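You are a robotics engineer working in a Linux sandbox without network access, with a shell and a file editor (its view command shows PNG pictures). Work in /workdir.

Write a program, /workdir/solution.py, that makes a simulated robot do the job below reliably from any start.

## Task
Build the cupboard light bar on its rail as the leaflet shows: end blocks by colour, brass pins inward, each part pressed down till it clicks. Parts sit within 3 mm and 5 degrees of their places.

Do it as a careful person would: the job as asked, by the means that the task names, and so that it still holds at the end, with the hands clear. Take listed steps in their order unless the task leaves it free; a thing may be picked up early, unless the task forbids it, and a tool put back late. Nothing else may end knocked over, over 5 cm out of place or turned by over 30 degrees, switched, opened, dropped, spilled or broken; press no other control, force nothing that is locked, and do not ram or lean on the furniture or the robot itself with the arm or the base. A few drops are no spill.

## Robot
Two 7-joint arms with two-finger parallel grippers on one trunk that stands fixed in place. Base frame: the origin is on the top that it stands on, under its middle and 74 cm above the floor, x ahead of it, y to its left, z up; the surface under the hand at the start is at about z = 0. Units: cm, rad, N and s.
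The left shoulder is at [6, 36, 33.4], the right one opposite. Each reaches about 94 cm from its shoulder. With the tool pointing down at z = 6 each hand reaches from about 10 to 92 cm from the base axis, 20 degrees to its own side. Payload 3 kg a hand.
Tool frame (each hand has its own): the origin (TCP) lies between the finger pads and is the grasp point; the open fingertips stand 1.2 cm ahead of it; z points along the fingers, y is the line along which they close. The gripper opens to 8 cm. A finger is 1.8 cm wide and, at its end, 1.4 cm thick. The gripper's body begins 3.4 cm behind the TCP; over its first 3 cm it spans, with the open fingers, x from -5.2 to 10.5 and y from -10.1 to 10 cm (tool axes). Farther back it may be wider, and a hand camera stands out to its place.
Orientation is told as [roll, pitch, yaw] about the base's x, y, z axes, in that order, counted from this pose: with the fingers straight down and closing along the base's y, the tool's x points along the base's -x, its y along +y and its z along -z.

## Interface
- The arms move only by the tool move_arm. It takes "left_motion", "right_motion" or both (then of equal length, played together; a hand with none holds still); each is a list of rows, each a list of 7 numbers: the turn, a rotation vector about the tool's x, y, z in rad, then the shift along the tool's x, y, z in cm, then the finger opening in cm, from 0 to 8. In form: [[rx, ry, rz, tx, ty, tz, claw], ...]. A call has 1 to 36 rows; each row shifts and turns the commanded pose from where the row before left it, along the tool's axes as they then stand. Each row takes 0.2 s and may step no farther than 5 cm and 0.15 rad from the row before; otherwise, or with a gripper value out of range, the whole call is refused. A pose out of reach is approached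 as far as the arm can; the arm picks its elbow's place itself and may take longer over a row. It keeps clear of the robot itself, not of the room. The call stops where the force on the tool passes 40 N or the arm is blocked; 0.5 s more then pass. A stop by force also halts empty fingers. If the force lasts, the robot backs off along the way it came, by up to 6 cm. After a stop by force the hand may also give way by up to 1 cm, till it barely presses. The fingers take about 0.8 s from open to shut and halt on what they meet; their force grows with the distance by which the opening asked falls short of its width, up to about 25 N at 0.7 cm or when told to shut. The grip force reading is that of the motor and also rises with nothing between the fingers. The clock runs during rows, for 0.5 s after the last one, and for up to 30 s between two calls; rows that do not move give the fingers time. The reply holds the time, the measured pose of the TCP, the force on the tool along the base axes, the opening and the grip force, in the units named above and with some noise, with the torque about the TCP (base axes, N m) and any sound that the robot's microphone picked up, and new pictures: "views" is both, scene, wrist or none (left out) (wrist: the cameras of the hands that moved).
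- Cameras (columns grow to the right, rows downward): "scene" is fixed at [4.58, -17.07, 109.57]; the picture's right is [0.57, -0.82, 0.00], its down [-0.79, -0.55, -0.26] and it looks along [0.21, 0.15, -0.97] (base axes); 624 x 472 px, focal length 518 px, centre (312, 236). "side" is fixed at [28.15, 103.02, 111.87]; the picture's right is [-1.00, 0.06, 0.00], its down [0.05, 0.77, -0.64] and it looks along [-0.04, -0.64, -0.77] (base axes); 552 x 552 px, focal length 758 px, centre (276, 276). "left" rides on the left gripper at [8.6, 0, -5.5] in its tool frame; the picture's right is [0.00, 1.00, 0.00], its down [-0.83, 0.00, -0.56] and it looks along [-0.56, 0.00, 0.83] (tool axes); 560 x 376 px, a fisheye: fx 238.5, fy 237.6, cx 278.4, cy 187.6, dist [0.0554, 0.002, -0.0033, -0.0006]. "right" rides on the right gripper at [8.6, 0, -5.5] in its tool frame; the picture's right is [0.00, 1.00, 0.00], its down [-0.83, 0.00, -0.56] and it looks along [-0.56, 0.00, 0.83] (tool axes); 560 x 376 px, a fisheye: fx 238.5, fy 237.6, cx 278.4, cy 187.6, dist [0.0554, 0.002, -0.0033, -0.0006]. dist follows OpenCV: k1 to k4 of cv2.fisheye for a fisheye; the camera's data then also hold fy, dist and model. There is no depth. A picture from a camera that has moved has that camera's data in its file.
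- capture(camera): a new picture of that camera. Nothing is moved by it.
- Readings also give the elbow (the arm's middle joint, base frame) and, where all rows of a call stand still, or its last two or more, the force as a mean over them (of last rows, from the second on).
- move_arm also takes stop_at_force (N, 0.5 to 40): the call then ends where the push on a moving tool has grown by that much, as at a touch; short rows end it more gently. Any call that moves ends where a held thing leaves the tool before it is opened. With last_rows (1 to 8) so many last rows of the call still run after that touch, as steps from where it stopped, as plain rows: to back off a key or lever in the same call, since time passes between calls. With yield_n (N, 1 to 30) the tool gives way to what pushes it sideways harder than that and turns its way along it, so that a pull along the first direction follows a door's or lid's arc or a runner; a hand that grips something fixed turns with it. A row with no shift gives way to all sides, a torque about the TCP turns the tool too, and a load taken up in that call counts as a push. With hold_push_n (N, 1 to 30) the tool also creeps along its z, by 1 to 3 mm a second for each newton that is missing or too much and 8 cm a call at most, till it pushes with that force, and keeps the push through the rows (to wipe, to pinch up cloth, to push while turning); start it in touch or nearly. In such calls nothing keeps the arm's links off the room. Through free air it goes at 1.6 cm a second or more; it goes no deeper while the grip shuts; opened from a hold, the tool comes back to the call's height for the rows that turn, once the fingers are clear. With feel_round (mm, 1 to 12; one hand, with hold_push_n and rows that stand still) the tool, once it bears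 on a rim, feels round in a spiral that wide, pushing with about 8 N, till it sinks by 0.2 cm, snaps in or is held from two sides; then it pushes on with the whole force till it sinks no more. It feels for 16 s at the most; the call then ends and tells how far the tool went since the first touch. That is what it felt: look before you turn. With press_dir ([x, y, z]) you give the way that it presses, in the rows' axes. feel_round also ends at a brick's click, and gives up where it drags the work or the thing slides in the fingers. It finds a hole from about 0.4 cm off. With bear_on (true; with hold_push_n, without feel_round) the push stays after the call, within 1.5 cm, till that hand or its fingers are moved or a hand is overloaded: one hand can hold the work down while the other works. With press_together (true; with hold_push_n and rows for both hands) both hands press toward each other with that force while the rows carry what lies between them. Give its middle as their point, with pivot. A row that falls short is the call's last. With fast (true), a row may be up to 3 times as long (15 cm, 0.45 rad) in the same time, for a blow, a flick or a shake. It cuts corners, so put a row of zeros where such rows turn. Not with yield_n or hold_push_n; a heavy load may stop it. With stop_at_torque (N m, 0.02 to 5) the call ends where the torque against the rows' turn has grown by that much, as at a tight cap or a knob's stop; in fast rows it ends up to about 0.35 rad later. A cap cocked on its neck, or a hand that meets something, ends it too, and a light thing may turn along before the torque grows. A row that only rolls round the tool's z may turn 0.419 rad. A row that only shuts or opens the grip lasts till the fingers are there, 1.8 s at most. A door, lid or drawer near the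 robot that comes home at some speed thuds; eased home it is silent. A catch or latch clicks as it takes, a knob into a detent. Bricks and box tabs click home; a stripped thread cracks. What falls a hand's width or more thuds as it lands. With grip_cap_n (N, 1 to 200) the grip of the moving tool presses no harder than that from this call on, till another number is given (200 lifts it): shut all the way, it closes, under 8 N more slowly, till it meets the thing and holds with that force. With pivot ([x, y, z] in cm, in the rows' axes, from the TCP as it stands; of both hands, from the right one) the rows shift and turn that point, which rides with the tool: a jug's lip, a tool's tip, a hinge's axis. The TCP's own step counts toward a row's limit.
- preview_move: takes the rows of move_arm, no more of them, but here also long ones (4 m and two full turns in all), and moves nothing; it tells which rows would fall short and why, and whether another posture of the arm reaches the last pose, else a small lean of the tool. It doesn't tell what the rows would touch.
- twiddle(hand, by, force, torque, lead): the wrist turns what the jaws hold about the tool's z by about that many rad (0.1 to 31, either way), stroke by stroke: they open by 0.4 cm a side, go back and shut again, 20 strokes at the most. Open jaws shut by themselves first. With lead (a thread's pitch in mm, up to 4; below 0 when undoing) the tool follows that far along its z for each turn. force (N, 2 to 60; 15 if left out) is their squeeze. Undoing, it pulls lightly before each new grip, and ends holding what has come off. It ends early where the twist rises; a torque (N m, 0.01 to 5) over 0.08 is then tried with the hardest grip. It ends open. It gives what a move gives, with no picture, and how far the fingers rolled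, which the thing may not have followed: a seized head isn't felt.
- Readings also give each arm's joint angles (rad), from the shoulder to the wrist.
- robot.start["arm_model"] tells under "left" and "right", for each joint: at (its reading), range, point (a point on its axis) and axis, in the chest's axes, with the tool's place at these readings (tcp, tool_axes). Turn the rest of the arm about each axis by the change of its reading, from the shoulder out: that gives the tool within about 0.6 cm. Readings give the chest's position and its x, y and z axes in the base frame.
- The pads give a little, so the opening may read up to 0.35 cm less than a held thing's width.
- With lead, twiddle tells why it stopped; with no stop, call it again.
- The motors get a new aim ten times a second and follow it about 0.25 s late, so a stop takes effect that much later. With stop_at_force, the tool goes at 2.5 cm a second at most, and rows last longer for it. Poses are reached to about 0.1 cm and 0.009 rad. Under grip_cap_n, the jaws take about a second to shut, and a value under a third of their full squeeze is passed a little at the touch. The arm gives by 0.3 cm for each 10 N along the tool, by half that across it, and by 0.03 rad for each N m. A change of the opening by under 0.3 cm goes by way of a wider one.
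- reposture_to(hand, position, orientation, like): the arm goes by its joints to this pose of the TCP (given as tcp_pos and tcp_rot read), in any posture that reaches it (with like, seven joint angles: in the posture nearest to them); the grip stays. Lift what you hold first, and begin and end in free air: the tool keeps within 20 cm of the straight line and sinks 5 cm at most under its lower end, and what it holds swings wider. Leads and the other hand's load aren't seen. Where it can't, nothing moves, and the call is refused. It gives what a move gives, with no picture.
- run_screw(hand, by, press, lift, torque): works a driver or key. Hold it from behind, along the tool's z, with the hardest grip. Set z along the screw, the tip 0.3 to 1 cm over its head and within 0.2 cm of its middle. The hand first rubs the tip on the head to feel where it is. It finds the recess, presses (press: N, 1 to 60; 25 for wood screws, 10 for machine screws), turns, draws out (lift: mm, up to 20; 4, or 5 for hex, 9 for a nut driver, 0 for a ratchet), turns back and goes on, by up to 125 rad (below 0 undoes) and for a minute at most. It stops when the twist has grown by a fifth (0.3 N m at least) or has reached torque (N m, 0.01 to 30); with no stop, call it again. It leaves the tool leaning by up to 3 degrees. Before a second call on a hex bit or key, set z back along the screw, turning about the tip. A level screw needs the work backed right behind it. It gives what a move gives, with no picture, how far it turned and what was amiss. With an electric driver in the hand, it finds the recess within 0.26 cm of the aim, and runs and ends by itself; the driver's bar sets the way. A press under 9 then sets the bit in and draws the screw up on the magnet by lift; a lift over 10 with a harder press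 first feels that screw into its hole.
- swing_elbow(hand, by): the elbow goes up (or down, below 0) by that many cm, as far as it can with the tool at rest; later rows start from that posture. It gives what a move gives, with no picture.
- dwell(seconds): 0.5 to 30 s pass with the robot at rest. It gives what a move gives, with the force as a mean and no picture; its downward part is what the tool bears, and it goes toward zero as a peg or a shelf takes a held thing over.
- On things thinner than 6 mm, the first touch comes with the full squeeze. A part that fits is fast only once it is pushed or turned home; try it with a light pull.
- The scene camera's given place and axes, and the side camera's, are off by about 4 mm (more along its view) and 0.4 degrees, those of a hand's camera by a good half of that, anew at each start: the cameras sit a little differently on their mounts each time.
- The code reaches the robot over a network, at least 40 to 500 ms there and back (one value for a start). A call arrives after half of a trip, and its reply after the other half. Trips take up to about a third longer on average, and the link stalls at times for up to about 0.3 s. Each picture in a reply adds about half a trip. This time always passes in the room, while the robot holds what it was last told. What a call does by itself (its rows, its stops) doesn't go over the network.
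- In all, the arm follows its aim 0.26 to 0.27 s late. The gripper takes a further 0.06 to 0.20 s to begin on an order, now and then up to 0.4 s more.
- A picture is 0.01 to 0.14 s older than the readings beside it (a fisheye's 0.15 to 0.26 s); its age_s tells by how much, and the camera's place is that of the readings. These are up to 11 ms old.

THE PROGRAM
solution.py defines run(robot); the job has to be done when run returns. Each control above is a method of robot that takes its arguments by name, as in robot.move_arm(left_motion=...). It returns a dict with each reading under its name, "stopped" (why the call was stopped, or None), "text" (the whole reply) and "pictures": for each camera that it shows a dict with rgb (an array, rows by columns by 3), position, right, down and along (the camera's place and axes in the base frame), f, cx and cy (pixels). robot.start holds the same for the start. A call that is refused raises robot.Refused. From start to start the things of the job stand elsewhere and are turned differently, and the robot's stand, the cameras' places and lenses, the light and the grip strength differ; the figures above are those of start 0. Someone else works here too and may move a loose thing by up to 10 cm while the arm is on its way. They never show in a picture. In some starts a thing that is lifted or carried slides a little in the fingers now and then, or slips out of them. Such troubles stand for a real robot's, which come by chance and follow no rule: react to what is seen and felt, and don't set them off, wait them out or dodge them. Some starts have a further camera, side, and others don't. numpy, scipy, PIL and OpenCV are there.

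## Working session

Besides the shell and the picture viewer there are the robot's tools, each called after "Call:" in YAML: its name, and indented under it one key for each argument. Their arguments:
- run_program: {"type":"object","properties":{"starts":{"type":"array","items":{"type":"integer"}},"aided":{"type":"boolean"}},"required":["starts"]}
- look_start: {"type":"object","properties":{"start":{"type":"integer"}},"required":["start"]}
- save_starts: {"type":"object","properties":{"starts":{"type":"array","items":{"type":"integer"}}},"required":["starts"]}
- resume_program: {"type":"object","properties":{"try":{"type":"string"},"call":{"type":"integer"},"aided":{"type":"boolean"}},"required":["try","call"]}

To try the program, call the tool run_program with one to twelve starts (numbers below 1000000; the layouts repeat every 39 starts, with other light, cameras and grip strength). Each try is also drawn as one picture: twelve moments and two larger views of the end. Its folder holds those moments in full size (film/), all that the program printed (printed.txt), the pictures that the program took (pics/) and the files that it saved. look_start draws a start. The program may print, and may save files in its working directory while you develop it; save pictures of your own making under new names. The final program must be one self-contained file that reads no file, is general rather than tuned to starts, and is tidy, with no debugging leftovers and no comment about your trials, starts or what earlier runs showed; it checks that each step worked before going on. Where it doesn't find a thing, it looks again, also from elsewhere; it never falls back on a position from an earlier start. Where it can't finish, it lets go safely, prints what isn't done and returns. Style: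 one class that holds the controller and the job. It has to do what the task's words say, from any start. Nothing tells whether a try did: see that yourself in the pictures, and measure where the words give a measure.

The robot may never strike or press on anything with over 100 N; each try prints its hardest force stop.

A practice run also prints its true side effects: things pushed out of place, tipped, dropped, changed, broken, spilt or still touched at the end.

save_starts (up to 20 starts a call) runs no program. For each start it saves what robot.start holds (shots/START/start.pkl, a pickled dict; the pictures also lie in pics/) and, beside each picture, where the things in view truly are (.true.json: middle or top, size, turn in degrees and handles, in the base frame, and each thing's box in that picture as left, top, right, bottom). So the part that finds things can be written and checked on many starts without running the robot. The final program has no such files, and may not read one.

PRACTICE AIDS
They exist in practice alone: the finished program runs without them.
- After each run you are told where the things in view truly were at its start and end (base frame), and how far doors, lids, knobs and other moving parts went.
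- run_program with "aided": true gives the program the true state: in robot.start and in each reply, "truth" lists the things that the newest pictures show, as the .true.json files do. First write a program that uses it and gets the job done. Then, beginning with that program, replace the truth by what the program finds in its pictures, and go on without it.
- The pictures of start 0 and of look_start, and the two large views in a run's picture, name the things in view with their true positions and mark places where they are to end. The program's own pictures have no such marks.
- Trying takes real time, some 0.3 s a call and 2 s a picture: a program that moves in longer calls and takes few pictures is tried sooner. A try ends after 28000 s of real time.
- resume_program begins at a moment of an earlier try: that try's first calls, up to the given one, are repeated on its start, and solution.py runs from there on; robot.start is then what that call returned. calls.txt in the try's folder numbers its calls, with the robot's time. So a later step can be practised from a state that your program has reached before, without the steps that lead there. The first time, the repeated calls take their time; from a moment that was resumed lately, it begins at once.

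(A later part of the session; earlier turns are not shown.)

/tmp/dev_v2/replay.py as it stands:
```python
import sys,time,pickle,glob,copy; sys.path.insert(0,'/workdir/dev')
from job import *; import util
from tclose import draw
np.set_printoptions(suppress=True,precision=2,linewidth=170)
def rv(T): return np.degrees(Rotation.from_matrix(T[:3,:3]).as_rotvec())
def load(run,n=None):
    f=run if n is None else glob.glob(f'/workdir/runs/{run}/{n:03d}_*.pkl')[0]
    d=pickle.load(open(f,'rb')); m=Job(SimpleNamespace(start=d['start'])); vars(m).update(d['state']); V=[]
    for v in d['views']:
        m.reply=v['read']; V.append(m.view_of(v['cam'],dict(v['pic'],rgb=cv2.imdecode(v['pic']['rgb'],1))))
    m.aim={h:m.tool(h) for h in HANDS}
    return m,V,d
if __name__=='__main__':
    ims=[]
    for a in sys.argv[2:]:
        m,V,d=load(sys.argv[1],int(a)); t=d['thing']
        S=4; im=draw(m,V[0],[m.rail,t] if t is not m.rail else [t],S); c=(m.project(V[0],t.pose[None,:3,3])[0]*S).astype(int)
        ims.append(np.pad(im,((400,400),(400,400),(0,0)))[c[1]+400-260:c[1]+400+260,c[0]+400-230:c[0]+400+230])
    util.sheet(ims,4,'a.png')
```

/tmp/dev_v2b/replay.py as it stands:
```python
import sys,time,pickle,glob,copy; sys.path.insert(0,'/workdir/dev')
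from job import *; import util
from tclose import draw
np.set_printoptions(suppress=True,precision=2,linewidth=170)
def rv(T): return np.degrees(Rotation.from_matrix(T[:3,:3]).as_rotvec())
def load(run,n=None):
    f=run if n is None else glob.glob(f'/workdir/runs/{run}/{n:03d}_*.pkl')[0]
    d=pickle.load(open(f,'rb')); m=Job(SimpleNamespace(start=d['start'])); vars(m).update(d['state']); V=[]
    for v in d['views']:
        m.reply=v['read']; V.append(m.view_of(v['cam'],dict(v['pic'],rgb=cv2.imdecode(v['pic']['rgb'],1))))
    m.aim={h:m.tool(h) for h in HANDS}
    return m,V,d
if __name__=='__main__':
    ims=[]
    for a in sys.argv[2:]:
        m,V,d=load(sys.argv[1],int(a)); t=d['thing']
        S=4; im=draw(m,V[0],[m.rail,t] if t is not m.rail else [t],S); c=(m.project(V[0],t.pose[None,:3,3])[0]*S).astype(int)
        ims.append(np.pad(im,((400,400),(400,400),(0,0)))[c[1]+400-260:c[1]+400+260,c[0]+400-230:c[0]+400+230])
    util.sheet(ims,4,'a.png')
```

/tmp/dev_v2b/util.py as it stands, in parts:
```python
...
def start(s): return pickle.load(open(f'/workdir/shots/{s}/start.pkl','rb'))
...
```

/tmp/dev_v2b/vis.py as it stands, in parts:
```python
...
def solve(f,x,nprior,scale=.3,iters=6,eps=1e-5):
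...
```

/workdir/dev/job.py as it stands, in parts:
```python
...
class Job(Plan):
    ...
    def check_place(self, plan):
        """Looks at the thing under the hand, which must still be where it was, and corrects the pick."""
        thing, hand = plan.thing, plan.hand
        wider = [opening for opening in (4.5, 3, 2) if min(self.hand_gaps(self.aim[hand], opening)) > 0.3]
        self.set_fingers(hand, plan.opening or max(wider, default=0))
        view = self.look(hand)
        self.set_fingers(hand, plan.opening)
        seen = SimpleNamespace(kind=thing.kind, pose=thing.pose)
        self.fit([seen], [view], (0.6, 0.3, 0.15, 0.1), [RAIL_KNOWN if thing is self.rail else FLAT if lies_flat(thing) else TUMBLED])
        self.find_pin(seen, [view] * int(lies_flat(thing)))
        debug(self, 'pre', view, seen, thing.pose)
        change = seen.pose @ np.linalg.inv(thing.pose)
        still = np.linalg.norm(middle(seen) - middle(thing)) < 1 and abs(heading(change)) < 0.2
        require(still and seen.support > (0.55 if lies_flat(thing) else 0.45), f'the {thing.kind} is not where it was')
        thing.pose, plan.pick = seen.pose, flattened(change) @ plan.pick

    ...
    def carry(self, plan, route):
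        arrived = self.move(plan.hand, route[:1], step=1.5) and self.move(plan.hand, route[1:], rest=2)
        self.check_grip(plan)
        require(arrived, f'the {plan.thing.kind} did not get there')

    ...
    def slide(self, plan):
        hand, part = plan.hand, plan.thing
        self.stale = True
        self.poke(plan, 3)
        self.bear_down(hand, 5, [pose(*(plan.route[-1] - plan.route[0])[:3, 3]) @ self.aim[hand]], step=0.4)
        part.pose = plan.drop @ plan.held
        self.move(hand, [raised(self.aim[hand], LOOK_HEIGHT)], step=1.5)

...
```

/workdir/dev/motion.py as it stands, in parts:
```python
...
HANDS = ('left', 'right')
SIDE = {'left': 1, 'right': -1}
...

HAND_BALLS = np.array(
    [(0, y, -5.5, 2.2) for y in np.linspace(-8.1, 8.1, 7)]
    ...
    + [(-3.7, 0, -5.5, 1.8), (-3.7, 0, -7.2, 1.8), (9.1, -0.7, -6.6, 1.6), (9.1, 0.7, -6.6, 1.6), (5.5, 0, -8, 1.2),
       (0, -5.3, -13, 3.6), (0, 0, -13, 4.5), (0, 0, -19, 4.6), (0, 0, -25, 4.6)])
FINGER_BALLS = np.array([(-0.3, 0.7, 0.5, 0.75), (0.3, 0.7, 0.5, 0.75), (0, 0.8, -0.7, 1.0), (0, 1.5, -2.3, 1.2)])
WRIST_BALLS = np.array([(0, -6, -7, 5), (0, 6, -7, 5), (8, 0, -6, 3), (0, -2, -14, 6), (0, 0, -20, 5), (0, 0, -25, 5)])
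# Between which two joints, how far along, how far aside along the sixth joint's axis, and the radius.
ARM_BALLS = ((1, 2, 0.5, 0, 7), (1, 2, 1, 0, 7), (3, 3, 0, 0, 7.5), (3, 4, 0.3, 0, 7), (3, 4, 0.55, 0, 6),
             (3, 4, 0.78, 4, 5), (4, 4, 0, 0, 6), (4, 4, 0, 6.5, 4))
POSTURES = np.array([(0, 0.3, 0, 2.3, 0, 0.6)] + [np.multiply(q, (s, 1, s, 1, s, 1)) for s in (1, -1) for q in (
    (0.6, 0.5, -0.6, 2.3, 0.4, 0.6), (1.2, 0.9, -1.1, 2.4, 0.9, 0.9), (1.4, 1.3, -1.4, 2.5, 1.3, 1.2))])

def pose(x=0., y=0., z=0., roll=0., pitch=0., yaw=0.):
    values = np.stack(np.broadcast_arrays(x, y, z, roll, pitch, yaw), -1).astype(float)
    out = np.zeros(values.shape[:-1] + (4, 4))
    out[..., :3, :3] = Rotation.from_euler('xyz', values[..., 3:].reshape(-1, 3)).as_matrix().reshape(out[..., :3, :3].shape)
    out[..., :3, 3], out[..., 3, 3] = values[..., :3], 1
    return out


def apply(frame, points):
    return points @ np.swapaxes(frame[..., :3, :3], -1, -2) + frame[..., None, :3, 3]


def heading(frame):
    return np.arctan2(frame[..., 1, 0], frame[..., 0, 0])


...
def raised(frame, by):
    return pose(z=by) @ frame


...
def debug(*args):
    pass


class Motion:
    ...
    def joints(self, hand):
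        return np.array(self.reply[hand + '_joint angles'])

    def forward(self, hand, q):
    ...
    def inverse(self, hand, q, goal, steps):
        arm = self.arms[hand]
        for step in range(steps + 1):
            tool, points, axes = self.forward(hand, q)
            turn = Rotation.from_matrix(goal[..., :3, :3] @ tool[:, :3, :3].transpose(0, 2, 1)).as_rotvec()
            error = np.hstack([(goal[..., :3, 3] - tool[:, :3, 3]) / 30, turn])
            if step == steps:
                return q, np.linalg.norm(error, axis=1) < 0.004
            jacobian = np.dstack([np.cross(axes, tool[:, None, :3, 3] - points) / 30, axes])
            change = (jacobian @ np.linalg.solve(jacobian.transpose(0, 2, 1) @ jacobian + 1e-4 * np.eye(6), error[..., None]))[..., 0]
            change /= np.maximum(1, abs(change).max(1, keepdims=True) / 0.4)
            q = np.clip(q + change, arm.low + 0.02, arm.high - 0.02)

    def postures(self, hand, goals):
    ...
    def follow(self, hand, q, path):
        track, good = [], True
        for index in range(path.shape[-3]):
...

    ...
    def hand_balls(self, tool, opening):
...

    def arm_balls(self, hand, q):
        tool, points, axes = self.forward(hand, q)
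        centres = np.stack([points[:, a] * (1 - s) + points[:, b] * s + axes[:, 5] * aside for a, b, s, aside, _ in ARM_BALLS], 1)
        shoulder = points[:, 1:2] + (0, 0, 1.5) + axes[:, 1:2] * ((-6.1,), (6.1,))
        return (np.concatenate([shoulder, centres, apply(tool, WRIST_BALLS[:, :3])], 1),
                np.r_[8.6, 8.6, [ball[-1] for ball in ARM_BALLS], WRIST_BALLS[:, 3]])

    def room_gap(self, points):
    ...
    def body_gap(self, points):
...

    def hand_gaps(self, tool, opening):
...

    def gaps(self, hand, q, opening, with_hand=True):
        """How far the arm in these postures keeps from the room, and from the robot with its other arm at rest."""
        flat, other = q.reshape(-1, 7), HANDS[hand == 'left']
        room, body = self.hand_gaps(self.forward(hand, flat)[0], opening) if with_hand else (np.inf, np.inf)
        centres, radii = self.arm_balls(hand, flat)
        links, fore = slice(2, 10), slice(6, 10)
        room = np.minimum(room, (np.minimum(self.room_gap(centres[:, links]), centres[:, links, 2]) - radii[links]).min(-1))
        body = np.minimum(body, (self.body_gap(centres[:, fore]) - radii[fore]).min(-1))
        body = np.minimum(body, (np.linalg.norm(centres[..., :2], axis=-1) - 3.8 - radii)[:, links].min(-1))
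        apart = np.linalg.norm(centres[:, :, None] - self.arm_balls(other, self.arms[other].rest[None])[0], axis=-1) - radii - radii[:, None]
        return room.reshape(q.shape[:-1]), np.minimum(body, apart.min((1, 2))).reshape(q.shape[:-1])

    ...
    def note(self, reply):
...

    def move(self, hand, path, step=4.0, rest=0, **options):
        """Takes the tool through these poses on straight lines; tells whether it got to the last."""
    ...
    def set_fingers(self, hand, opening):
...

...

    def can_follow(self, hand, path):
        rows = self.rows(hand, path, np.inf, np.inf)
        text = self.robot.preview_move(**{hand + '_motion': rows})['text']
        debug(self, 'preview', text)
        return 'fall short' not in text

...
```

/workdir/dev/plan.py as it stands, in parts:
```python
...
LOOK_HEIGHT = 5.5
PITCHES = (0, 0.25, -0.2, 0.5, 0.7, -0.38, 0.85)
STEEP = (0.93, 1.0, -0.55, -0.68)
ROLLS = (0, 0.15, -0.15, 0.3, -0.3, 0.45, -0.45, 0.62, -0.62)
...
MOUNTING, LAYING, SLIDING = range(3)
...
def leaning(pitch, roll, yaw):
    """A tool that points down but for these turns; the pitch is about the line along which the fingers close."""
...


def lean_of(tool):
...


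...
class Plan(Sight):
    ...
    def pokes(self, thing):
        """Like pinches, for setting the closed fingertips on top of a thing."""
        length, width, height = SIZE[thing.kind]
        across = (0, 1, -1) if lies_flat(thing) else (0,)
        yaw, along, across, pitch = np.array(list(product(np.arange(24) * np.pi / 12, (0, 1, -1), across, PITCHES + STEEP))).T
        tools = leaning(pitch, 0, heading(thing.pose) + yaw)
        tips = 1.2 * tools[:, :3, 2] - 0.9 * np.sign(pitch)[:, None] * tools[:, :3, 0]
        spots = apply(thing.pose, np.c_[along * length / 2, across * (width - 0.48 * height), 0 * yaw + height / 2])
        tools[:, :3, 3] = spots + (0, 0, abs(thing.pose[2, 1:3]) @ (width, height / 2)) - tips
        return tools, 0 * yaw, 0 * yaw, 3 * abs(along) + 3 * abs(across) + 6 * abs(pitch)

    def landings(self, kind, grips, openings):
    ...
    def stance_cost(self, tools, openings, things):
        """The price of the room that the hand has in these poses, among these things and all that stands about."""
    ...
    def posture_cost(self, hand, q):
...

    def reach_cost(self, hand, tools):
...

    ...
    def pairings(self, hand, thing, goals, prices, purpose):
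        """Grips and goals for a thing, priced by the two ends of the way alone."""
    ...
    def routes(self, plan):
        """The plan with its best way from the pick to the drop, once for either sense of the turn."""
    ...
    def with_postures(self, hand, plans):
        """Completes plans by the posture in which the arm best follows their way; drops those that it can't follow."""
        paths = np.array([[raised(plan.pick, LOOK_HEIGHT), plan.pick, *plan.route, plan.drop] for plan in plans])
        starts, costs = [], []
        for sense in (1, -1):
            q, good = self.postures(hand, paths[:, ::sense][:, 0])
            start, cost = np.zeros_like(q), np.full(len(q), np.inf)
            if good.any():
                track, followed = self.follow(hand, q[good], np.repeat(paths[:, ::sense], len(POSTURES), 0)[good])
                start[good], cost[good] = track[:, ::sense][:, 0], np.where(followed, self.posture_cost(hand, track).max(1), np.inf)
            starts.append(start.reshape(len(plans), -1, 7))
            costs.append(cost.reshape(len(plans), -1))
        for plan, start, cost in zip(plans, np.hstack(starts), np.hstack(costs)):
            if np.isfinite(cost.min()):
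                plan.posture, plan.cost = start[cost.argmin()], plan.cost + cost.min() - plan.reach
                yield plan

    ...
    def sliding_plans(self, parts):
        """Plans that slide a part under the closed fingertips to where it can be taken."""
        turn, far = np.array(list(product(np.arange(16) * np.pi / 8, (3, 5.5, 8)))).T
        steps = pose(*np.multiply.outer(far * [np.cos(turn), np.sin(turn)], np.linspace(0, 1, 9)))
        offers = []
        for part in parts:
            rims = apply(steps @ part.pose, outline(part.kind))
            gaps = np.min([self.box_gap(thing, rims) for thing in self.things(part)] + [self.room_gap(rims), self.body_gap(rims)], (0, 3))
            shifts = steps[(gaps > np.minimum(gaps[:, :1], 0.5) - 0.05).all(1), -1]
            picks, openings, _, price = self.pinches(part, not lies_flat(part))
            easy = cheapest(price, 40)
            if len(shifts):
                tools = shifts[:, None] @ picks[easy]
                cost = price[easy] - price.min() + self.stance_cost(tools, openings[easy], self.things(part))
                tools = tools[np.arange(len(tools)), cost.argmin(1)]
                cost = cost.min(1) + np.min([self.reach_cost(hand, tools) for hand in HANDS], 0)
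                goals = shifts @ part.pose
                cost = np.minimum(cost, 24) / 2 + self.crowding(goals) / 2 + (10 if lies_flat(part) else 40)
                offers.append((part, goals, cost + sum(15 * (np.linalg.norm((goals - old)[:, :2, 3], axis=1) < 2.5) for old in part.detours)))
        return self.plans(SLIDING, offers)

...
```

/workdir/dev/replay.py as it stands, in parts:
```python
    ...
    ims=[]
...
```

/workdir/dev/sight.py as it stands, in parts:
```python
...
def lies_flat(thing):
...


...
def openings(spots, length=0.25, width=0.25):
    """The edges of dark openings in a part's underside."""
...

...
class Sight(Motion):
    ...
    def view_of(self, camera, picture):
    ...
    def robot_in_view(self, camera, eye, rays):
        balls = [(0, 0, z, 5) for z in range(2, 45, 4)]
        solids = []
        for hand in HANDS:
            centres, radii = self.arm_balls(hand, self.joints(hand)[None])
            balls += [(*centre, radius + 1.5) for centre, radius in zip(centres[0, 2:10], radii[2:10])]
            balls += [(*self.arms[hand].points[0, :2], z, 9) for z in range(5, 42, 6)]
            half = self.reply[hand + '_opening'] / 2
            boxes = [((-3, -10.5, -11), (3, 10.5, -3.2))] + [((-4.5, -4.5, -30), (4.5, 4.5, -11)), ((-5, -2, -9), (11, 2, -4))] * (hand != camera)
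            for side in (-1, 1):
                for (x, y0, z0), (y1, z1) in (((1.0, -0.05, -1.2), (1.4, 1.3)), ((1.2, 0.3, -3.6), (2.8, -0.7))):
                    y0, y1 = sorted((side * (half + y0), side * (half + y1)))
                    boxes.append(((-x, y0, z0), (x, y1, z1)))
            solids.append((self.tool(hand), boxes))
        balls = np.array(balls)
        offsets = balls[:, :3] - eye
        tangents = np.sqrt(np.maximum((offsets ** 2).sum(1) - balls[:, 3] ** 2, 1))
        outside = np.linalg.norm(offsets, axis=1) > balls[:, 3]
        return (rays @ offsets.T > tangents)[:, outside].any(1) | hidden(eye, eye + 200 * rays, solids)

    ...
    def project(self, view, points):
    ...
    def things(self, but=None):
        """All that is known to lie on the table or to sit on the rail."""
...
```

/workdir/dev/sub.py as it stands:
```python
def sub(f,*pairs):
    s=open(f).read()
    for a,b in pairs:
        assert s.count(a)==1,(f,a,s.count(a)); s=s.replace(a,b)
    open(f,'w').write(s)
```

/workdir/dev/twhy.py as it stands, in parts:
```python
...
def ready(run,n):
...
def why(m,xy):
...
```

View /workdir/dev/a.png

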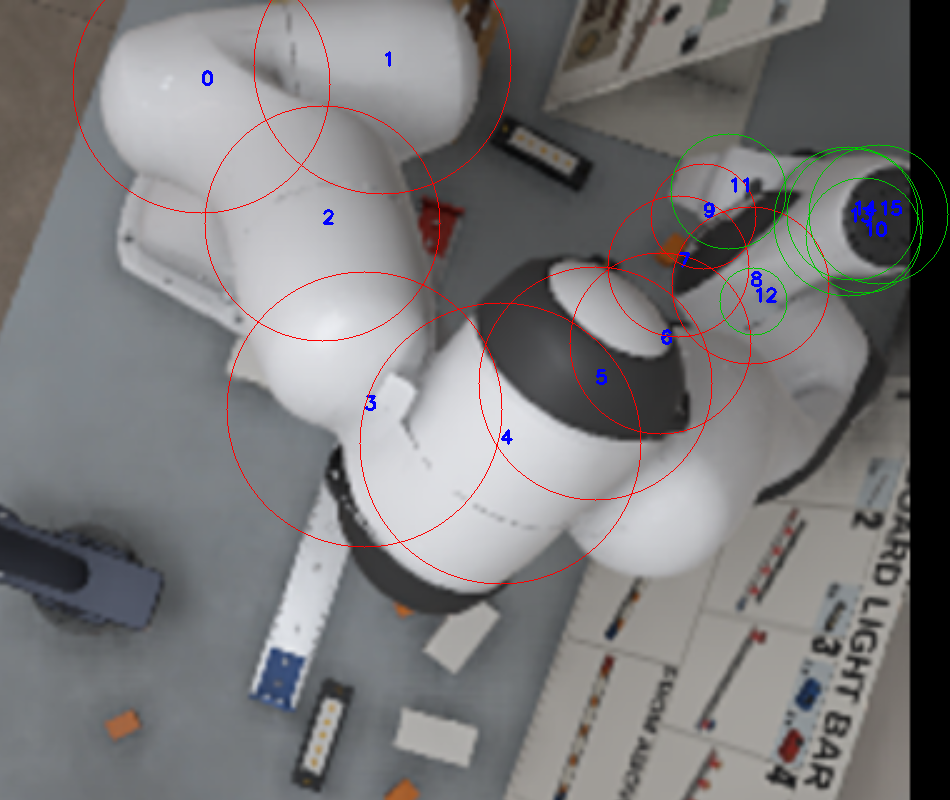

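```bash
cd /workdir/dev; cat > /tmp/e4.py <<'EOF'
from sub import sub
sub('motion.py',
("""HAND_BALLS = np.array(""","""# The shapes are those of the right arm, as balls; the left arm is its mirror image.
HAND_BALLS = np.array("""),
("""WRIST_BALLS = np.array([(0, -6, -7, 5), (0, 6, -7, 5), (8, 0, -6, 3), (0, -2, -14, 6), (0, 0, -20, 5), (0, 0, -25, 5)])
# Between which two joints, how far along, how far aside along the sixth joint's axis, and the radius.
ARM_BALLS = ((1, 2, 0.5, 0, 7), (1, 2, 1, 0, 7), (3, 3, 0, 0, 7.5), (3, 4, 0.3, 0, 7), (3, 4, 0.55, 0, 6),
             (3, 4, 0.78, 4, 5), (4, 4, 0, 0, 6), (4, 4, 0, 6.5, 4))
""","""WRIST_BALLS = np.array([(0, -6, -7, 5), (0, 6, -7, 5), (8, 0, -6, 3), (0, 0, -14, 7), (0, 0, -20, 5), (0, 0, -25, 5)])
# From which joint, how far along the axis of the next but one and of this one, and the radius.
ARM_BALLS = np.array([(1, 1.5, -6.1, 8.6), (1, 1.5, 6.1, 8.6), (1, 14, 0, 6.5), (1, 24, 0, 6.5), (3, 0, -5.5, 6.8), (3, 0, 5.5, 6.8),
                      (5, -29, 0, 6.5), (5, -22, 0, 6), (5, -15.5, 5, 5), (5, -8, 8.5, 4.6), (5, 0, 7.5, 5), (5, 0, 0, 5.5)])
"""))
EOF
cat > z8.py <<'EOF'
from replay import *
B=np.array([(1, 14, 0, 6.5), (1, 24, 0, 6.5), (3, 0, -5.5, 6.8), (3, 0, 5.5, 6.8),(5, -29, 0, 6.5), (5, -22, 0, 6), (5, -15.5, 5, 5), (5, -8, 8.5, 4.6), (5, 0, 7.5, 5), (5, 0, 0, 5.5)])
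def balls(m,h,q):
    tool,P,A=m.forward(h,q); j=B[:,0].astype(int)
    along=A[:,np.where(j==1,2,4)]*-SIDE[h]
    c=P[:,j]+along*B[:,1:2]+A[:,j]*B[:,2:3]*-SIDE[h]
    hc,hr=m.hand_balls(tool,8)
    return c[0],B[:,3],hc[0],hr
def over(m,im,v,h,q,S,k=1,off=0):
    c,r,hc,hr=balls(m,h,q)
    for C,R,col in ((c,r,(0,0,255)),(hc[-7:],hr[-7:],(0,200,0))):
      for i,(cc,rr) in enumerate(zip(C,R)):
        p=(m.project(v,cc[None])[0]*k+(off,0))*S; dist=(cc-v.frame[:3,3])@v.frame[:3,2]
        cv2.circle(im,tuple(p.astype(int).tolist()),int(rr*v.focal[0]/dist*k*S),col,1)
m,V,d=load('033_start23',1); h='left'
q=np.array([[1.122,0.976,-1.105,2.489,1.22,0.496,0.606]])
im=cv2.imread('/workdir/runs/033_start23/film/06_239s.png'); S=2; im=cv2.resize(im,None,fx=S,fy=S)
over(m,im,V[0],h,q,S,400/472,55.6); ims=[im[:700,470:1170,::-1]]
n=0
for s in range(39):
    st=util.start(s)
    if 'side' in st['pictures'] and n<2:
        n+=1; m=Job(SimpleNamespace(start=st)); m.mounts['side']=np.eye(4); m.table_hues['side']=[]; v=m.view_of('side',st['pictures']['side'])
        im=cv2.resize(st['pictures']['side']['rgb'][...,::-1],None,fx=1.27,fy=1.27)
        for h in HANDS: over(m,im,v,h,m.joints(h)[None],1.27)
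        ims.append(im[:700,:700,::-1])
cv2.imwrite('a.png',np.hstack(ims)[...,::-1])
EOF
python z8.py
```

```text
(no output)
```

View /workdir/dev/a.png

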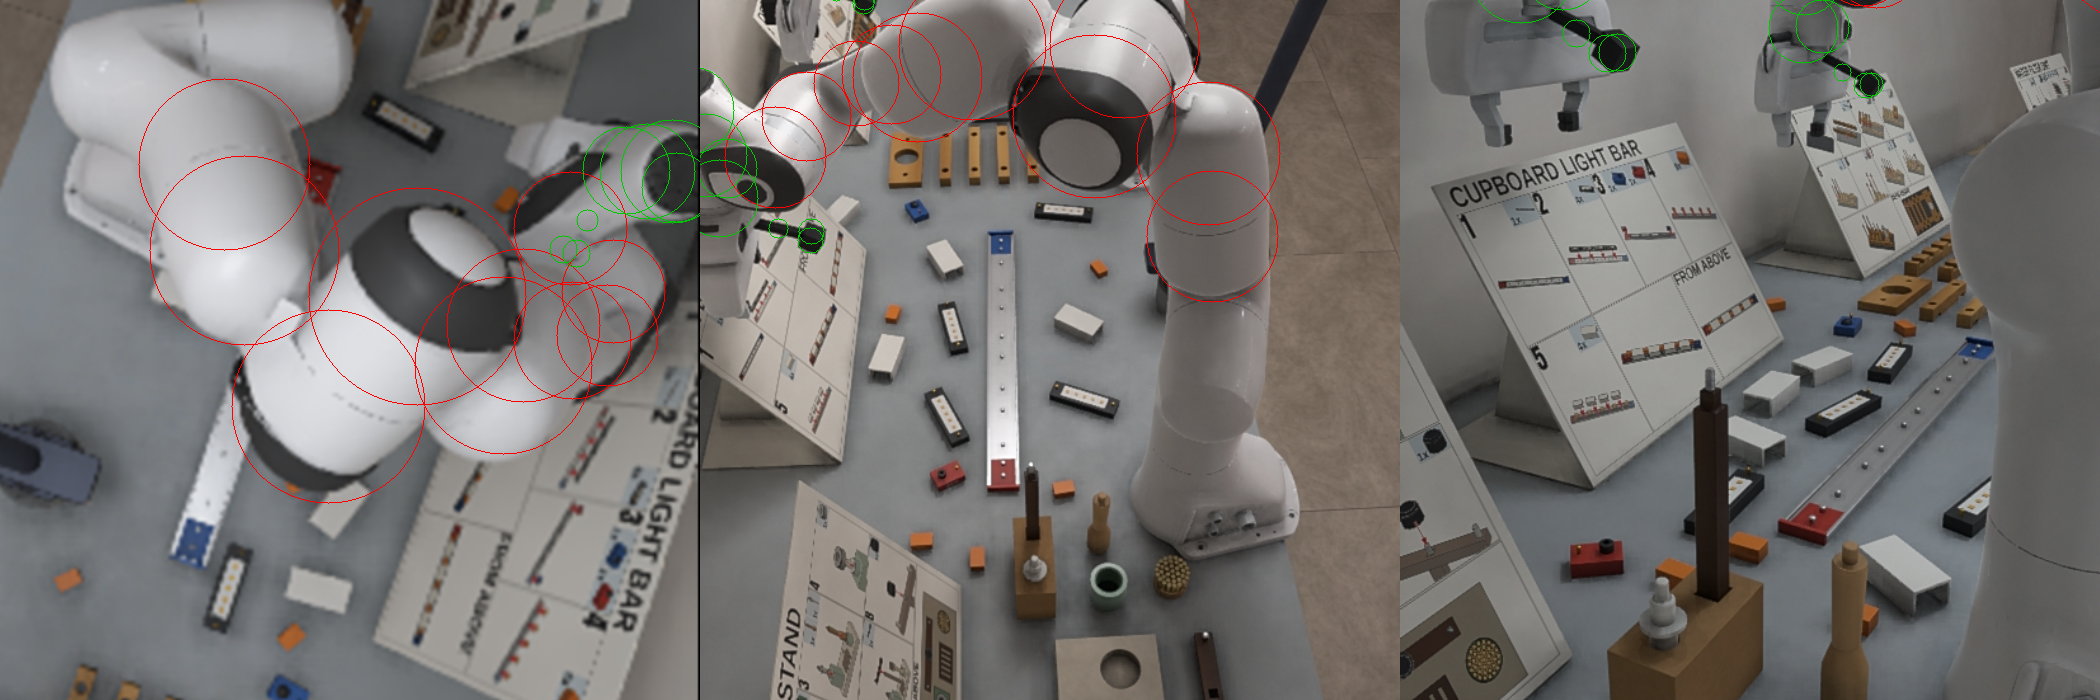

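```bash
cd /workdir/dev; cat > /tmp/e4.py <<'EOF'
from sub import sub
sub('motion.py',
("""       (0, -5.3, -13, 3.6), (0, 0, -13, 4.5),""","""       (0, -5.3, -13, 3.6), (0, 5.3, -13, 3.6), (0, 0, -13, 4.5),"""),
("""WRIST_BALLS = np.array([(0, -6, -7, 5), (0, 6, -7, 5), (8, 0, -6, 3), (0, -2, -14, 6), (0, 0, -20, 5), (0, 0, -25, 5)])
# Between which two joints, how far along, how far aside along the sixth joint's axis, and the radius.
ARM_BALLS = ((1, 2, 0.5, 0, 7), (1, 2, 1, 0, 7), (3, 3, 0, 0, 7.5), (3, 4, 0.3, 0, 7), (3, 4, 0.55, 0, 6),
             (3, 4, 0.78, 4, 5), (4, 4, 0, 0, 6), (4, 4, 0, 6.5, 4))
""","""WRIST_BALLS = np.array([(0, -6, -7, 5), (0, 6, -7, 5), (8, 0, -6, 3), (0, 0, -14, 6), (0, 0, -20, 5), (0, 0, -25, 5)])
# For each of three joints: the joint whose axis runs along the limb, and balls as (along that, along its own axis, radius).
LIMBS = {1: (2, [(1.5, -6.1, 8.6), (1.5, 6.1, 8.6), (14, 0, 6.5), (24, 0, 6.5)]), 3: (4, [(0, -5.5, 6.8), (0, 5.5, 6.8)]),
         5: (4, [(-29, 0, 6.5), (-22, 0, 6), (-15.5, 5, 5), (-8, 8.5, 4.6), (0, 7.5, 5), (0, 0, 5.5)])}
ARM, FOREARM = slice(2, 12), slice(6, 12)
"""),
("""        centres = np.stack([points[:, a] * (1 - s) + points[:, b] * s + axes[:, 5] * aside for a, b, s, aside, _ in ARM_BALLS], 1)
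        shoulder = points[:, 1:2] + (0, 0, 1.5) + axes[:, 1:2] * ((-6.1,), (6.1,))
        return (np.concatenate([shoulder, centres, apply(tool, WRIST_BALLS[:, :3])], 1),
                np.r_[8.6, 8.6, [ball[-1] for ball in ARM_BALLS], WRIST_BALLS[:, 3]])
""","""        centres = [points[:, [joint]] - SIDE[hand] * np.array(balls)[:, :2] @ axes[:, [limb, joint]] for joint, (limb, balls) in LIMBS.items()]
        radii = [ball[-1] for _, balls in LIMBS.values() for ball in balls]
        return np.concatenate([*centres, apply(tool, WRIST_BALLS[:, :3])], 1), np.r_[radii, WRIST_BALLS[:, 3]]
"""),
("""        links, fore = slice(2, 10), slice(6, 10)
        room = np.minimum(room, (np.minimum(self.room_gap(centres[:, links]), centres[:, links, 2]) - radii[links]).min(-1))
        body = np.minimum(body, (self.body_gap(centres[:, fore]) - radii[fore]).min(-1))
        body = np.minimum(body, (np.linalg.norm(centres[..., :2], axis=-1) - 3.8 - radii)[:, links].min(-1))
""","""        room = np.minimum(room, (np.minimum(self.room_gap(centres[:, ARM]), centres[:, ARM, 2]) - radii[ARM]).min(-1))
        body = np.minimum(body, (self.body_gap(centres[:, FOREARM]) - radii[FOREARM]).min(-1))
        body = np.minimum(body, (np.linalg.norm(centres[..., :2], axis=-1) - 3.8 - radii)[:, ARM].min(-1))
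"""),
("""    def can_follow(self, hand, path):
""","""    def elbow_clear(self, hand, path):
        \"\"\"Whether the arm, from the posture that it has taken, keeps off the room along this path; lifts the elbow if need be.\"\"\"
        for lift in (8, 0):
            track = self.follow(hand, self.joints(hand)[None], np.array(path))[0]
            if self.gaps(hand, track, 0, with_hand=False)[0].min() > 0.2:
                return True
            debug(self, f'elbow not clear {self.joints(hand)}')
            if lift:
                self.note(self.robot.swing_elbow(hand=hand, by=lift))
        return False

    def can_follow(self, hand, path):
"""),
("return 'fall short' not in text","return 'fall short' not in text and self.elbow_clear(hand, path)"),
)
sub('sight.py',("zip(centres[0, 2:10], radii[2:10])","zip(centres[0, ARM], radii[ARM])"))
sub('job.py',
("""        arrived = self.move(plan.hand, route[:1], step=1.5) and self.move(plan.hand, route[1:], rest=2)
""","""        hand = plan.hand
        arrived = self.move(hand, route[:1], step=1.5)
        for stretch, rest in zip(np.array_split(route[1:], 2), (0, 2)):
            arrived = arrived and self.elbow_clear(hand, stretch) and self.move(hand, stretch, rest=rest)
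"""),
("""[pose(*(plan.route[-1] - plan.route[0])[:3, 3]) @ self.aim[hand]], step=0.4)""","""[self.aim[hand]] * 10 + [pose(*(plan.route[-1] - plan.route[0])[:3, 3]) @ self.aim[hand]], step=0.3)"""),
("""        wider = [opening for opening in (4.5, 3, 2) if min(self.hand_gaps(self.aim[hand], opening)) > 0.3]
        self.set_fingers(hand, plan.opening or max(wider, default=0))
""","""        openings = np.array([0, 2, 3, 4.5])
        room = self.hand_gaps(self.aim[hand], openings)[0]
        self.set_fingers(hand, plan.opening or openings[room >= min(room[0], 0.3)].max())
"""))
EOF
PYTHONPATH=. python /tmp/e4.py; cat > z8.py <<'EOF'
from twhy import *
m=ready('033_start23',1); print(m.gaps('left',np.array([[1.122,0.976,-1.105,2.489,1.22,0.496,0.606]]),2,False), m.hand_gaps(m.tool('left'),np.array([0,2,3.]))[0])
for run,n,xy in (('033_start30',2,(15.7,41.2)),('033_start14',6,(20.9,47.5))):
    m=ready(run,n); p=why(m,xy)
    keep=m.plans; m.plans=lambda pu,of:of; offers=m.sliding_plans([p]); m.plans=keep
    print('goals',len(offers[0][1]))
    h='left'; P=sorted(m.pairings(h,*offers[0],SLIDING),key=lambda x:x.cost); print('pairings',len(P))
    for x in P[:14]:
        rc=m.reach_cost(h,x.drop[None])[0]; x.reach=rc/2; R=list(m.routes(x)); W=list(m.with_postures(h,R)) if R else []
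        print('%.1f'%x.cost,x.pick[:3,3],lean_of(x.pick),(x.drop-x.pick)[:2,3],'reach %.1f'%rc,len(R),len(W))
EOF
python z8.py
```

```text
(array([-1.79]), array([12.97])) [24.78 24.77 24.77]
link [15.72 41.17] 156.0 wall 75.0
   pinch 420 room ok 187 body ok 0 best body -1.1 both 0 best min -1.1 stance ok 0 
   poke 2376 room ok 1322 body ok 22 best body 0.7 both 2 best min 0.3 stance ok 2 | left ik 14 room 14 body 12 best 21.7 | right ik 0 room 0 body 0 best inf 
goals 24
pairings 0
link [20.87 47.54] 6.0 wall 74.5
   pinch 420 room ok 55 body ok 219 best body 7.3 both 5 best min 0.4 stance ok 5 | left ik 12 room 12 body 12 best 21.2 | right ik 0 room 0 body 0 best inf 
   poke 2376 room ok 391 body ok 987 best body 8.6 both 8 best min 0.5 stance ok 8 | left ik 6 room 6 body 6 best 15.5 | right ik 0 room 0 body 0 best inf 
goals 28
pairings 16
41.1 [21.67 48.25  2.76] [-0.2   0.    1.42] [ 3.89 -3.89] reach 3.5 2 0
42.4 [21.67 48.25  2.76] [-0.2   0.    1.42] [ 5.08 -2.1 ] reach 2.6 0 0
43.7 [21.64 48.48  2.76] [-0.2   0.    1.42] [ 3.89 -3.89] reach 3.5 0 0
43.9 [21.67 48.25  2.76] [-0.2   0.    1.42] [ 2.12 -2.12] reach 4.1 2 0
44.7 [21.69 48.02  2.76] [-0.2   0.    1.42] [ 3.89 -3.89] reach 3.5 2 0
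44.9 [21.69 48.02  2.76] [-0.2   0.    1.42] [ 5.08 -2.1 ] reach 2.6 0 0
45.0 [21.   47.95  2.76] [-0.2   0.    1.42] [ 5.08 -2.1 ] reach 2.9 2 0
46.0 [21.67 48.25  2.76] [-0.2   0.    1.42] [ 2.77 -1.15] reach 3.4 0 0
46.0 [21.64 48.48  2.76] [-0.2   0.    1.42] [ 5.08 -2.1 ] reach 2.6 0 0
46.7 [21.   47.95  2.76] [-0.2   0.    1.42] [ 3.89 -3.89] reach 4.0 2 0
46.9 [21.69 48.02  2.76] [-0.2   0.    1.42] [ 2.12 -2.12] reach 4.1 2 0
47.1 [21.64 48.48  2.76] [-0.2   0.    1.42] [ 2.12 -2.12] reach 4.0 0 0
48.1 [21.69 48.02  2.76] [-0.2   0.    1.42] [ 2.77 -1.15] reach 3.5 0 0
48.4 [21.   47.95  2.76] [-0.2   0.    1.42] [ 2.77 -1.15] reach 3.9 2 0
```

```bash
cd /workdir/dev; cat > z8.py <<'EOF'
from twhy import *
m=ready('033_start14',6); p=min(m.loose,key=lambda p:np.linalg.norm(p.pose[:2,3]-(20.9,47.5)))
keep=m.plans; m.plans=lambda pu,of:of; offers=m.sliding_plans([p]); m.plans=keep
h='left'; x=sorted(m.pairings(h,*offers[0],SLIDING),key=lambda x:x.cost)[0]; x.reach=0; x=list(m.routes(x))[0]
path=np.array([raised(x.pick,LOOK_HEIGHT),x.pick,*x.route,x.drop]); a=m.arms[h]
for T in (path[0],path[1],path[-1]):
    q,g=m.postures(h,T[None]); print(q[g])
    q,g=m.inverse(h,np.random.uniform(a.low,a.high,(300,7)),T,40); q=q[g]; c=m.posture_cost(h,q); q=q[np.isfinite(c)]; c=c[np.isfinite(c)]
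    o=np.argsort(q[:,6]); print('random',len(q)); print(np.c_[q,c][o][::max(1,len(q)//12)])
    if T is path[0] or np.allclose(T,path[0]):
        tr,f=m.follow(h,q,path); print('followed',f.sum(),np.c_[q[f],tr[f,-1],m.posture_cost(h,tr[f]).max(1)][:8] if f.any() else '')
m=ready('033_start30',2); p=min(m.loose,key=lambda p:np.linalg.norm(p.pose[:2,3]-(15.7,41.2)))
keep=m.plans; m.plans=lambda pu,of:of; offers=m.sliding_plans([p]); m.plans=keep
tools,op,w,price=m.pokes(p); st=m.stance_cost(tools,op,m.things(p))
for T in tools[np.isfinite(st)]:
    D=offers[0][1]@np.linalg.inv(p.pose)@T; print(T[:3,3],lean_of(T),m.hand_gaps(T,0)); print(np.c_[(D-T)[:,:2,3],np.transpose(m.hand_gaps(D,0))].T)
EOF
python z8.py
```

```text
[]
random 23
[[ 1.19  0.21 -2.    2.99 -2.37 -0.1  -3.29  9.12]
 [-1.98 -0.2   1.21  2.97 -2.45 -0.11 -3.18  4.52]
 [-2.   -0.2   1.25  2.96 -2.5  -0.11 -3.1   4.23]
 [-2.06 -0.19  1.4   2.92 -2.7  -0.12 -2.81  4.41]
 [ 1.07  0.19 -1.7   2.91 -2.76 -0.12 -2.72  6.53]
 [ 1.05  0.18 -1.65  2.9  -2.84 -0.12 -2.61  7.58]
 [ 1.05  0.18 -1.65  2.9  -2.84 -0.12 -2.61  7.58]
 [ 1.05  0.18 -1.65  2.9  -2.84 -0.12 -2.61  7.58]
 [-2.09 -0.18  1.49  2.9  -2.84 -0.12 -2.61  6.93]
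 [ 1.05  0.18 -1.65  2.9  -2.84 -0.12 -2.61  7.58]
 [ 1.05  0.18 -1.65  2.9  -2.84 -0.12 -2.6   7.57]
 [ 1.05  0.18 -1.65  2.9  -2.84 -0.12 -2.6   7.57]
 [-2.11 -0.15  1.8   2.9   2.84 -0.12 -1.73  8.74]
 [-2.11 -0.15  1.8   2.9   2.84 -0.12 -1.73  8.74]
 [ 1.03  0.15 -1.34  2.9   2.84 -0.12 -1.73  6.59]
 [-2.11 -0.15  1.8   2.9   2.84 -0.12 -1.73  8.74]
 [-2.11 -0.15  1.8   2.9   2.84 -0.12 -1.73  8.74]
 [-2.11 -0.15  1.8   2.9   2.84 -0.12 -1.73  8.74]
 [-2.1  -0.15  1.81  2.91  2.82 -0.12 -1.7   8.35]
 [ 1.04  0.15 -1.33  2.91  2.8  -0.12 -1.66  5.71]
 [-2.08 -0.14  1.83  2.92  2.71 -0.12 -1.53  6.74]
 [ 1.08  0.14 -1.3   2.93  2.67 -0.12 -1.47  3.84]
 [-1.94 -0.13  1.82  2.98  2.41 -0.11 -1.11  7.34]]
followed 1 [[-1.94 -0.13  1.82  2.98  2.41 -0.11 -1.11 -2.3  -0.43  2.5   2.87  2.41  0.08 -0.75 10.87]]
[[ 1.04  0.55 -0.89  2.99  2.31  0.3  -0.68]]
random 21
[[ 1.29 -0.26 -2.29  3.01 -2.27  0.35 -3.63 13.05]
 [ 1.29 -0.26 -2.29  3.01 -2.27  0.35 -3.63 13.04]
 [-1.39  0.19  0.47  2.97 -2.35  0.26 -3.44  4.21]
 [-1.19  0.18  0.31  2.96 -2.39  0.23 -3.37  5.45]
 [ 1.96 -0.18 -2.84  2.96 -2.39  0.23 -3.36 20.42]
 [ 1.96 -0.18 -2.84  2.96 -2.39  0.23 -3.36 20.47]
 [-2.74 -0.35  2.49  2.86  2.84  0.08 -1.63 17.12]
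 [-2.73 -0.35  2.49  2.86  2.84  0.08 -1.63 17.11]
 [-2.73 -0.35  2.49  2.86  2.84  0.08 -1.63 17.1 ]
 [ 0.41  0.35 -0.65  2.86  2.84  0.08 -1.63  8.  ]
 [-2.73 -0.35  2.49  2.86  2.84  0.08 -1.63 17.09]
 [ 0.41  0.35 -0.65  2.86  2.84  0.08 -1.63  7.99]
 [ 0.53  0.38 -0.69  2.88  2.7   0.11 -1.4   3.08]
 [-2.54 -0.4   2.43  2.9   2.63  0.12 -1.28 10.91]
 [-2.33 -0.46  2.35  2.94  2.45  0.19 -0.97 10.65]
 [-2.32 -0.46  2.34  2.94  2.45  0.19 -0.96 10.66]
 [-2.21 -0.5   2.3   2.97  2.37  0.24 -0.82 10.9 ]
 [-2.18 -0.51  2.28  2.97  2.35  0.26 -0.78 10.99]
 [ 1.04  0.55 -0.89  2.99  2.31  0.3  -0.69  4.59]
 [-2.1  -0.55  2.25  2.99  2.31  0.3  -0.69 11.31]
 [ 1.17  0.63 -0.93  3.02  2.25  0.38 -0.54  5.71]]
[[ 1.25  0.56 -0.86  2.96  2.13  0.26 -0.28]]
random 25
[[-1.81  0.35  1.04  3.01 -2.05  0.47 -3.63  6.33]
 [-1.42  0.23  0.73  2.98 -2.09  0.33 -3.48  5.87]
 [ 2.21 -0.19 -2.84  2.95 -2.15  0.23 -3.35 21.94]
 [-0.17  0.21 -0.36  2.89 -2.32  0.11 -3.07  5.79]
 [-0.06  0.23 -0.44  2.88 -2.37  0.09 -2.98  4.52]
 [ 0.55  0.38 -0.56  2.79  2.84 -0.   -1.4   4.94]
 [-2.59 -0.38  2.58  2.79  2.84 -0.   -1.4  14.93]
 [ 0.55  0.38 -0.56  2.79  2.84 -0.   -1.4   4.94]
 [ 0.55  0.38 -0.56  2.79  2.84 -0.   -1.4   4.94]
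 [ 0.55  0.38 -0.56  2.79  2.84 -0.   -1.4   4.94]
 [ 0.66  0.39 -0.58  2.82  2.64  0.02 -1.1   2.03]
 [ 0.86  0.43 -0.65  2.87  2.39  0.08 -0.73  1.76]
 [ 1.41  0.66 -0.94  2.99  2.07  0.38 -0.13  4.67]]
[16.88 40.8   2.81] [ 1.    0.   -0.16] (np.float64(0.6922266721725464), np.float64(0.1799504638031184))
[[ 3.    5.5   8.    2.77  5.08  7.39  2.12  3.89  5.66  1.15  2.1   3.06 -0.   -0.   -0.   -1.15 -2.1  -3.06  2.12  3.89  5.66  2.77  5.08  7.39]
 [-0.   -0.   -0.    1.15  2.1   3.06  2.12  3.89  5.66  2.77  5.08  7.39  3.    5.5   8.    2.77  5.08  7.39 -2.12 -3.89 -5.66 -1.15 -2.1  -3.06]
 [ 0.72  0.67  0.83 -0.27 -1.13 -1.37 -1.14 -2.45 -2.45 -1.52 -2.95 -2.95 -1.24 -2.95 -3.4  -0.85 -2.13 -3.16  2.98  4.57  6.33  1.87  2.78  3.74]
 [ 3.    5.4   7.83  3.18  5.68  8.18  3.    5.22  6.96  2.47  3.4   4.53  1.46  1.3   1.65  0.37 -0.81 -1.47  1.64  3.24  5.07  2.47  4.57  6.77]]
[16.97 41.01  2.81] [ 1.    0.   -0.16] (np.float64(0.6141096591949463), np.float64(0.34632635837031955))
[[ 3.    5.5   8.    2.77  5.08  7.39  2.12  3.89  5.66  1.15  2.1   3.06 -0.   -0.   -0.   -1.15 -2.1  -3.06  2.12  3.89  5.66  2.77  5.08  7.39]
 [-0.   -0.   -0.    1.15  2.1   3.06  2.12  3.89  5.66  2.77  5.08  7.39  3.    5.5   8.    2.77  5.08  7.39 -2.12 -3.89 -5.66 -1.15 -2.1  -3.06]
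 [ 0.51  0.46  0.68 -0.48 -1.33 -1.46 -1.35 -2.45 -2.45 -1.73 -2.95 -2.95 -1.46 -2.95 -3.45 -0.99 -2.22 -3.31  2.75  4.36  6.12  1.66  2.57  3.54]
 [ 3.15  5.54  7.96  3.35  5.85  8.35  3.18  5.3   7.06  2.66  3.49  4.66  1.52  1.4   1.79  0.42 -0.72 -1.33  1.77  3.34  5.14  2.61  4.69  6.88]]
```

```bash
cd /workdir/dev; cat > /tmp/e5.py <<'EOF'
from sub import sub
sub('motion.py',
("""            change = (jacobian @ np.linalg.solve(jacobian.transpose(0, 2, 1) @ jacobian + 1e-4 * np.eye(6), error[..., None]))[..., 0]
            change /= np.maximum(1, abs(change).max(1, keepdims=True) / 0.4)
            q = np.clip(q + change, arm.low + 0.02, arm.high - 0.02)
""","""            for _ in range(2):
                change = (jacobian @ np.linalg.solve(jacobian.transpose(0, 2, 1) @ jacobian + 1e-4 * np.eye(6), error[..., None]))[..., 0]
                at_stop = np.where(change > 0, arm.high - q, q - arm.low) < 0.021
                jacobian[at_stop] = 0
                if not at_stop.any():
                    break
            change /= np.maximum(1, abs(change).max(1, keepdims=True) / 0.4)
            q = np.clip(q + change, arm.low + 0.02, arm.high - 0.02)
"""),
("(1.4, 1.3, -1.4, 2.5, 1.3, 1.2))])","(1.4, 1.3, -1.4, 2.5, 1.3, 1.2), (0.6, 0.4, -0.7, 2.7, 2.4, 0.1))])"),
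)
sub('plan.py',
("""        across = (0, 1, -1) if lies_flat(thing) else (0,)
        yaw, along, across, pitch = np.array(list(product(np.arange(24) * np.pi / 12, (0, 1, -1), across, PITCHES + STEEP))).T
        tools = leaning(pitch, 0, heading(thing.pose) + yaw)
        tips = 1.2 * tools[:, :3, 2] - 0.9 * np.sign(pitch)[:, None] * tools[:, :3, 0]
        spots = apply(thing.pose, np.c_[along * length / 2, across * (width - 0.48 * height), 0 * yaw + height / 2])
        tools[:, :3, 3] = spots + (0, 0, abs(thing.pose[2, 1:3]) @ (width, height / 2)) - tips
        return tools, 0 * yaw, 0 * yaw, 3 * abs(along) + 3 * abs(across) + 6 * abs(pitch)
""","""        for turns, rolls in ((24, ROLLS[:1]), (60, ROLLS[:7])):
            yaw, along, across, pitch, roll = np.array(list(product(
                np.arange(turns) * 2 * np.pi / turns, (0, 1, -1), (0, 1, -1)[:3 if lies_flat(thing) else 1], PITCHES + STEEP, rolls))).T
            tools = leaning(pitch, roll, heading(thing.pose) + yaw)
            tips = np.einsum('nij,nj->ni', tools[:, :3, :3], np.c_[-0.9 * np.sign(pitch), -1.3 * np.sign(roll), 0 * yaw + 1.2])
            spots = apply(thing.pose, np.c_[along * length / 2, across * (width - 0.48 * height), 0 * yaw + height / 2])
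            tools[:, :3, 3] = spots + (0, 0, abs(thing.pose[2, 1:3]) @ (width, height / 2)) - tips
            clear = np.isfinite(self.stance_cost(tools, 0, self.things(thing)))
            if clear.sum() > 40:
                break
        price = 3 * abs(along) + 3 * abs(across) + 6 * abs(pitch) + 12 * np.sqrt(abs(roll))
        return [column[clear] for column in (tools, 0 * yaw, 0 * yaw, price)]
"""),
("(3, 5.5, 8)","(1.5, 3, 5.5, 8)"),
("[raised(plan.pick, LOOK_HEIGHT), plan.pick, *plan.route, plan.drop] for plan in plans","[*raised(plan.pick, np.linspace(LOOK_HEIGHT, 0, 4)), *plan.route, plan.drop] for plan in plans"),
)
EOF
PYTHONPATH=. python /tmp/e5.py; time python twhy.py 033_start30 2 15.7 41.2;  time python twhy.py 033_start14 6 20.9 47.5; time python twhy.py 033_start16 4 17.3 34;  python twhy.py 033_start10 4 17.2 44.5
```

```text
link [15.72 41.17] 156.0 wall 75.0
   pinch 420 room ok 187 body ok 0 best body -1.1 both 0 best min -1.1 stance ok 0 
   poke 11 room ok 11 body ok 11 best body 0.3 both 11 best min 0.3 stance ok 11 | left ik 81 room 80 body 75 best 20.2 | right ik 34 room 34 body 29 best 22.2 
   SLIDE link [16. 41.] -> [17. 41.]  right cost 58.9 grip [-1.2 -0.3  2.8] [1. 0.] [1. 0.] q [1.  1.2 0.4 1.  0.7 1.2 1.1] 4.2s
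   SLIDE link [16. 41.] -> [17. 41.]  right cost 58.9 grip [-1.2 -0.3  2.8] [1. 0.] [1. 0.] q [1.  1.2 0.4 1.  0.7 1.2 1.1] 4.2s
   SLIDE link [16. 41.] -> [17. 41.]  left cost 59.1 grip [-1.2 -0.3  2.8] [1. 0.] [1. 0.] q [-1.7  0.9  1.3  2.9 -1.   1.7  0.6] 4.2s
link [20.87 47.54] 6.0 wall 74.5
   pinch 420 room ok 55 body ok 219 best body 7.3 both 5 best min 0.4 stance ok 5 | left ik 39 room 39 body 39 best 18.8 | right ik 0 room 0 body 0 best inf 
   poke 191 room ok 191 body ok 191 best body 3.7 both 191 best min 1.3 stance ok 191 | left ik 852 room 805 body 747 best 10.6 | right ik 480 room 480 body 92 best 24.2 
   LAY link [21. 48.] -> [22.  5.]  left cost 46.2 grip [0.2 0.5 2. ] [-0.2   0.15] [-0.2   0.15] q [ 0.3  0.2 -0.5  2.8  2.7 -0.3 -1.3] 5.5s
   LAY link [21. 48.] -> [22.  5.]  left cost 47.4 grip [0.2 0.5 2. ] [-0.2   0.15] [-0.2   0.15] q [ 0.3  0.2 -0.5  2.8  2.8 -0.3 -1.4] 5.5s
   LAY link [21. 48.] -> [22.  5.]  left cost 47.6 grip [0.2 0.5 2. ] [-0.2   0.15] [-0.2   0.15] q [ 0.3  0.2 -0.5  2.8  2.8 -0.3 -1.4] 5.5s
link [17.3  34.04] -0.0 wall 74.5
   pinch 420 room ok 134 body ok 0 best body -0.2 both 0 best min -1.0 stance ok 0 
   poke 160 room ok 160 body ok 160 best body 1.2 both 160 best min 1.0 stance ok 160 | left ik 1139 room 1139 body 868 best 15.1 | right ik 894 room 894 body 528 best 15.6 
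   SLIDE link [17. 34.] -> [20. 27.]  right cost 39.5 grip [ 1.  -0.3  2.8] [0.93 0.  ] [0.93 0.  ] q [1.2 0.8 0.1 1.7 1.5 0.7 0.9] 4.7s
   SLIDE link [17. 34.] -> [20. 27.]  right cost 39.5 grip [ 1.  -0.3  2.8] [0.93 0.  ] [0.93 0.  ] q [1.2 0.8 0.1 1.7 1.5 0.7 0.9] 4.7s
   SLIDE link [17. 34.] -> [20. 27.]  left cost 40.5 grip [ 1.  -0.3  2.8] [0.93 0.  ] [0.93 0.  ] q [-1.2  0.9  1.3  2.9 -1.   1.7  0.6] 5.7s
lamp [17.19 44.54] 140.0 wall 74.5
   pinch 210 room ok 39 body ok 0 best body -1.1 both 0 best min -1.1 stance ok 0 
   poke 114 room ok 114 body ok 114 best body 2.3 both 114 best min 1.4 stance ok 114 | left ik 732 room 718 body 644 best 17.9 | right ik 534 room 534 body 300 best 19.0 
   SLIDE lamp [17. 45.] -> [18. 43.]  left cost 50.8 grip [-3.2  1.6  3. ] [ 0.93 -0.15] [ 0.93 -0.15] q [-0.   0.  -0.1  2.9 -0.3  1.1 -0.2] 7.1s
   SLIDE lamp [17. 45.] -> [18. 43.]  left cost 50.8 grip [-3.2  1.6  3. ] [ 0.93 -0.15] [ 0.93 -0.15] q [-0.   0.  -0.1  2.9 -0.3  1.1 -0.2] 7.1s
   SLIDE lamp [17. 45.] -> [19. 42.]  left cost 50.9 grip [-3.2  1.6  3. ] [ 0.93 -0.15] [ 0.93 -0.15] q [-0.   0.  -0.1  2.9 -0.3  1.1 -0.2] 7.1s
real	0m7.941s
user	0m8.409s
sys	0m1.435s

real	0m9.991s
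user	0m10.734s
sys	0m0.659s

real	0m13.341s
user	0m13.831s
sys	0m0.815s
```

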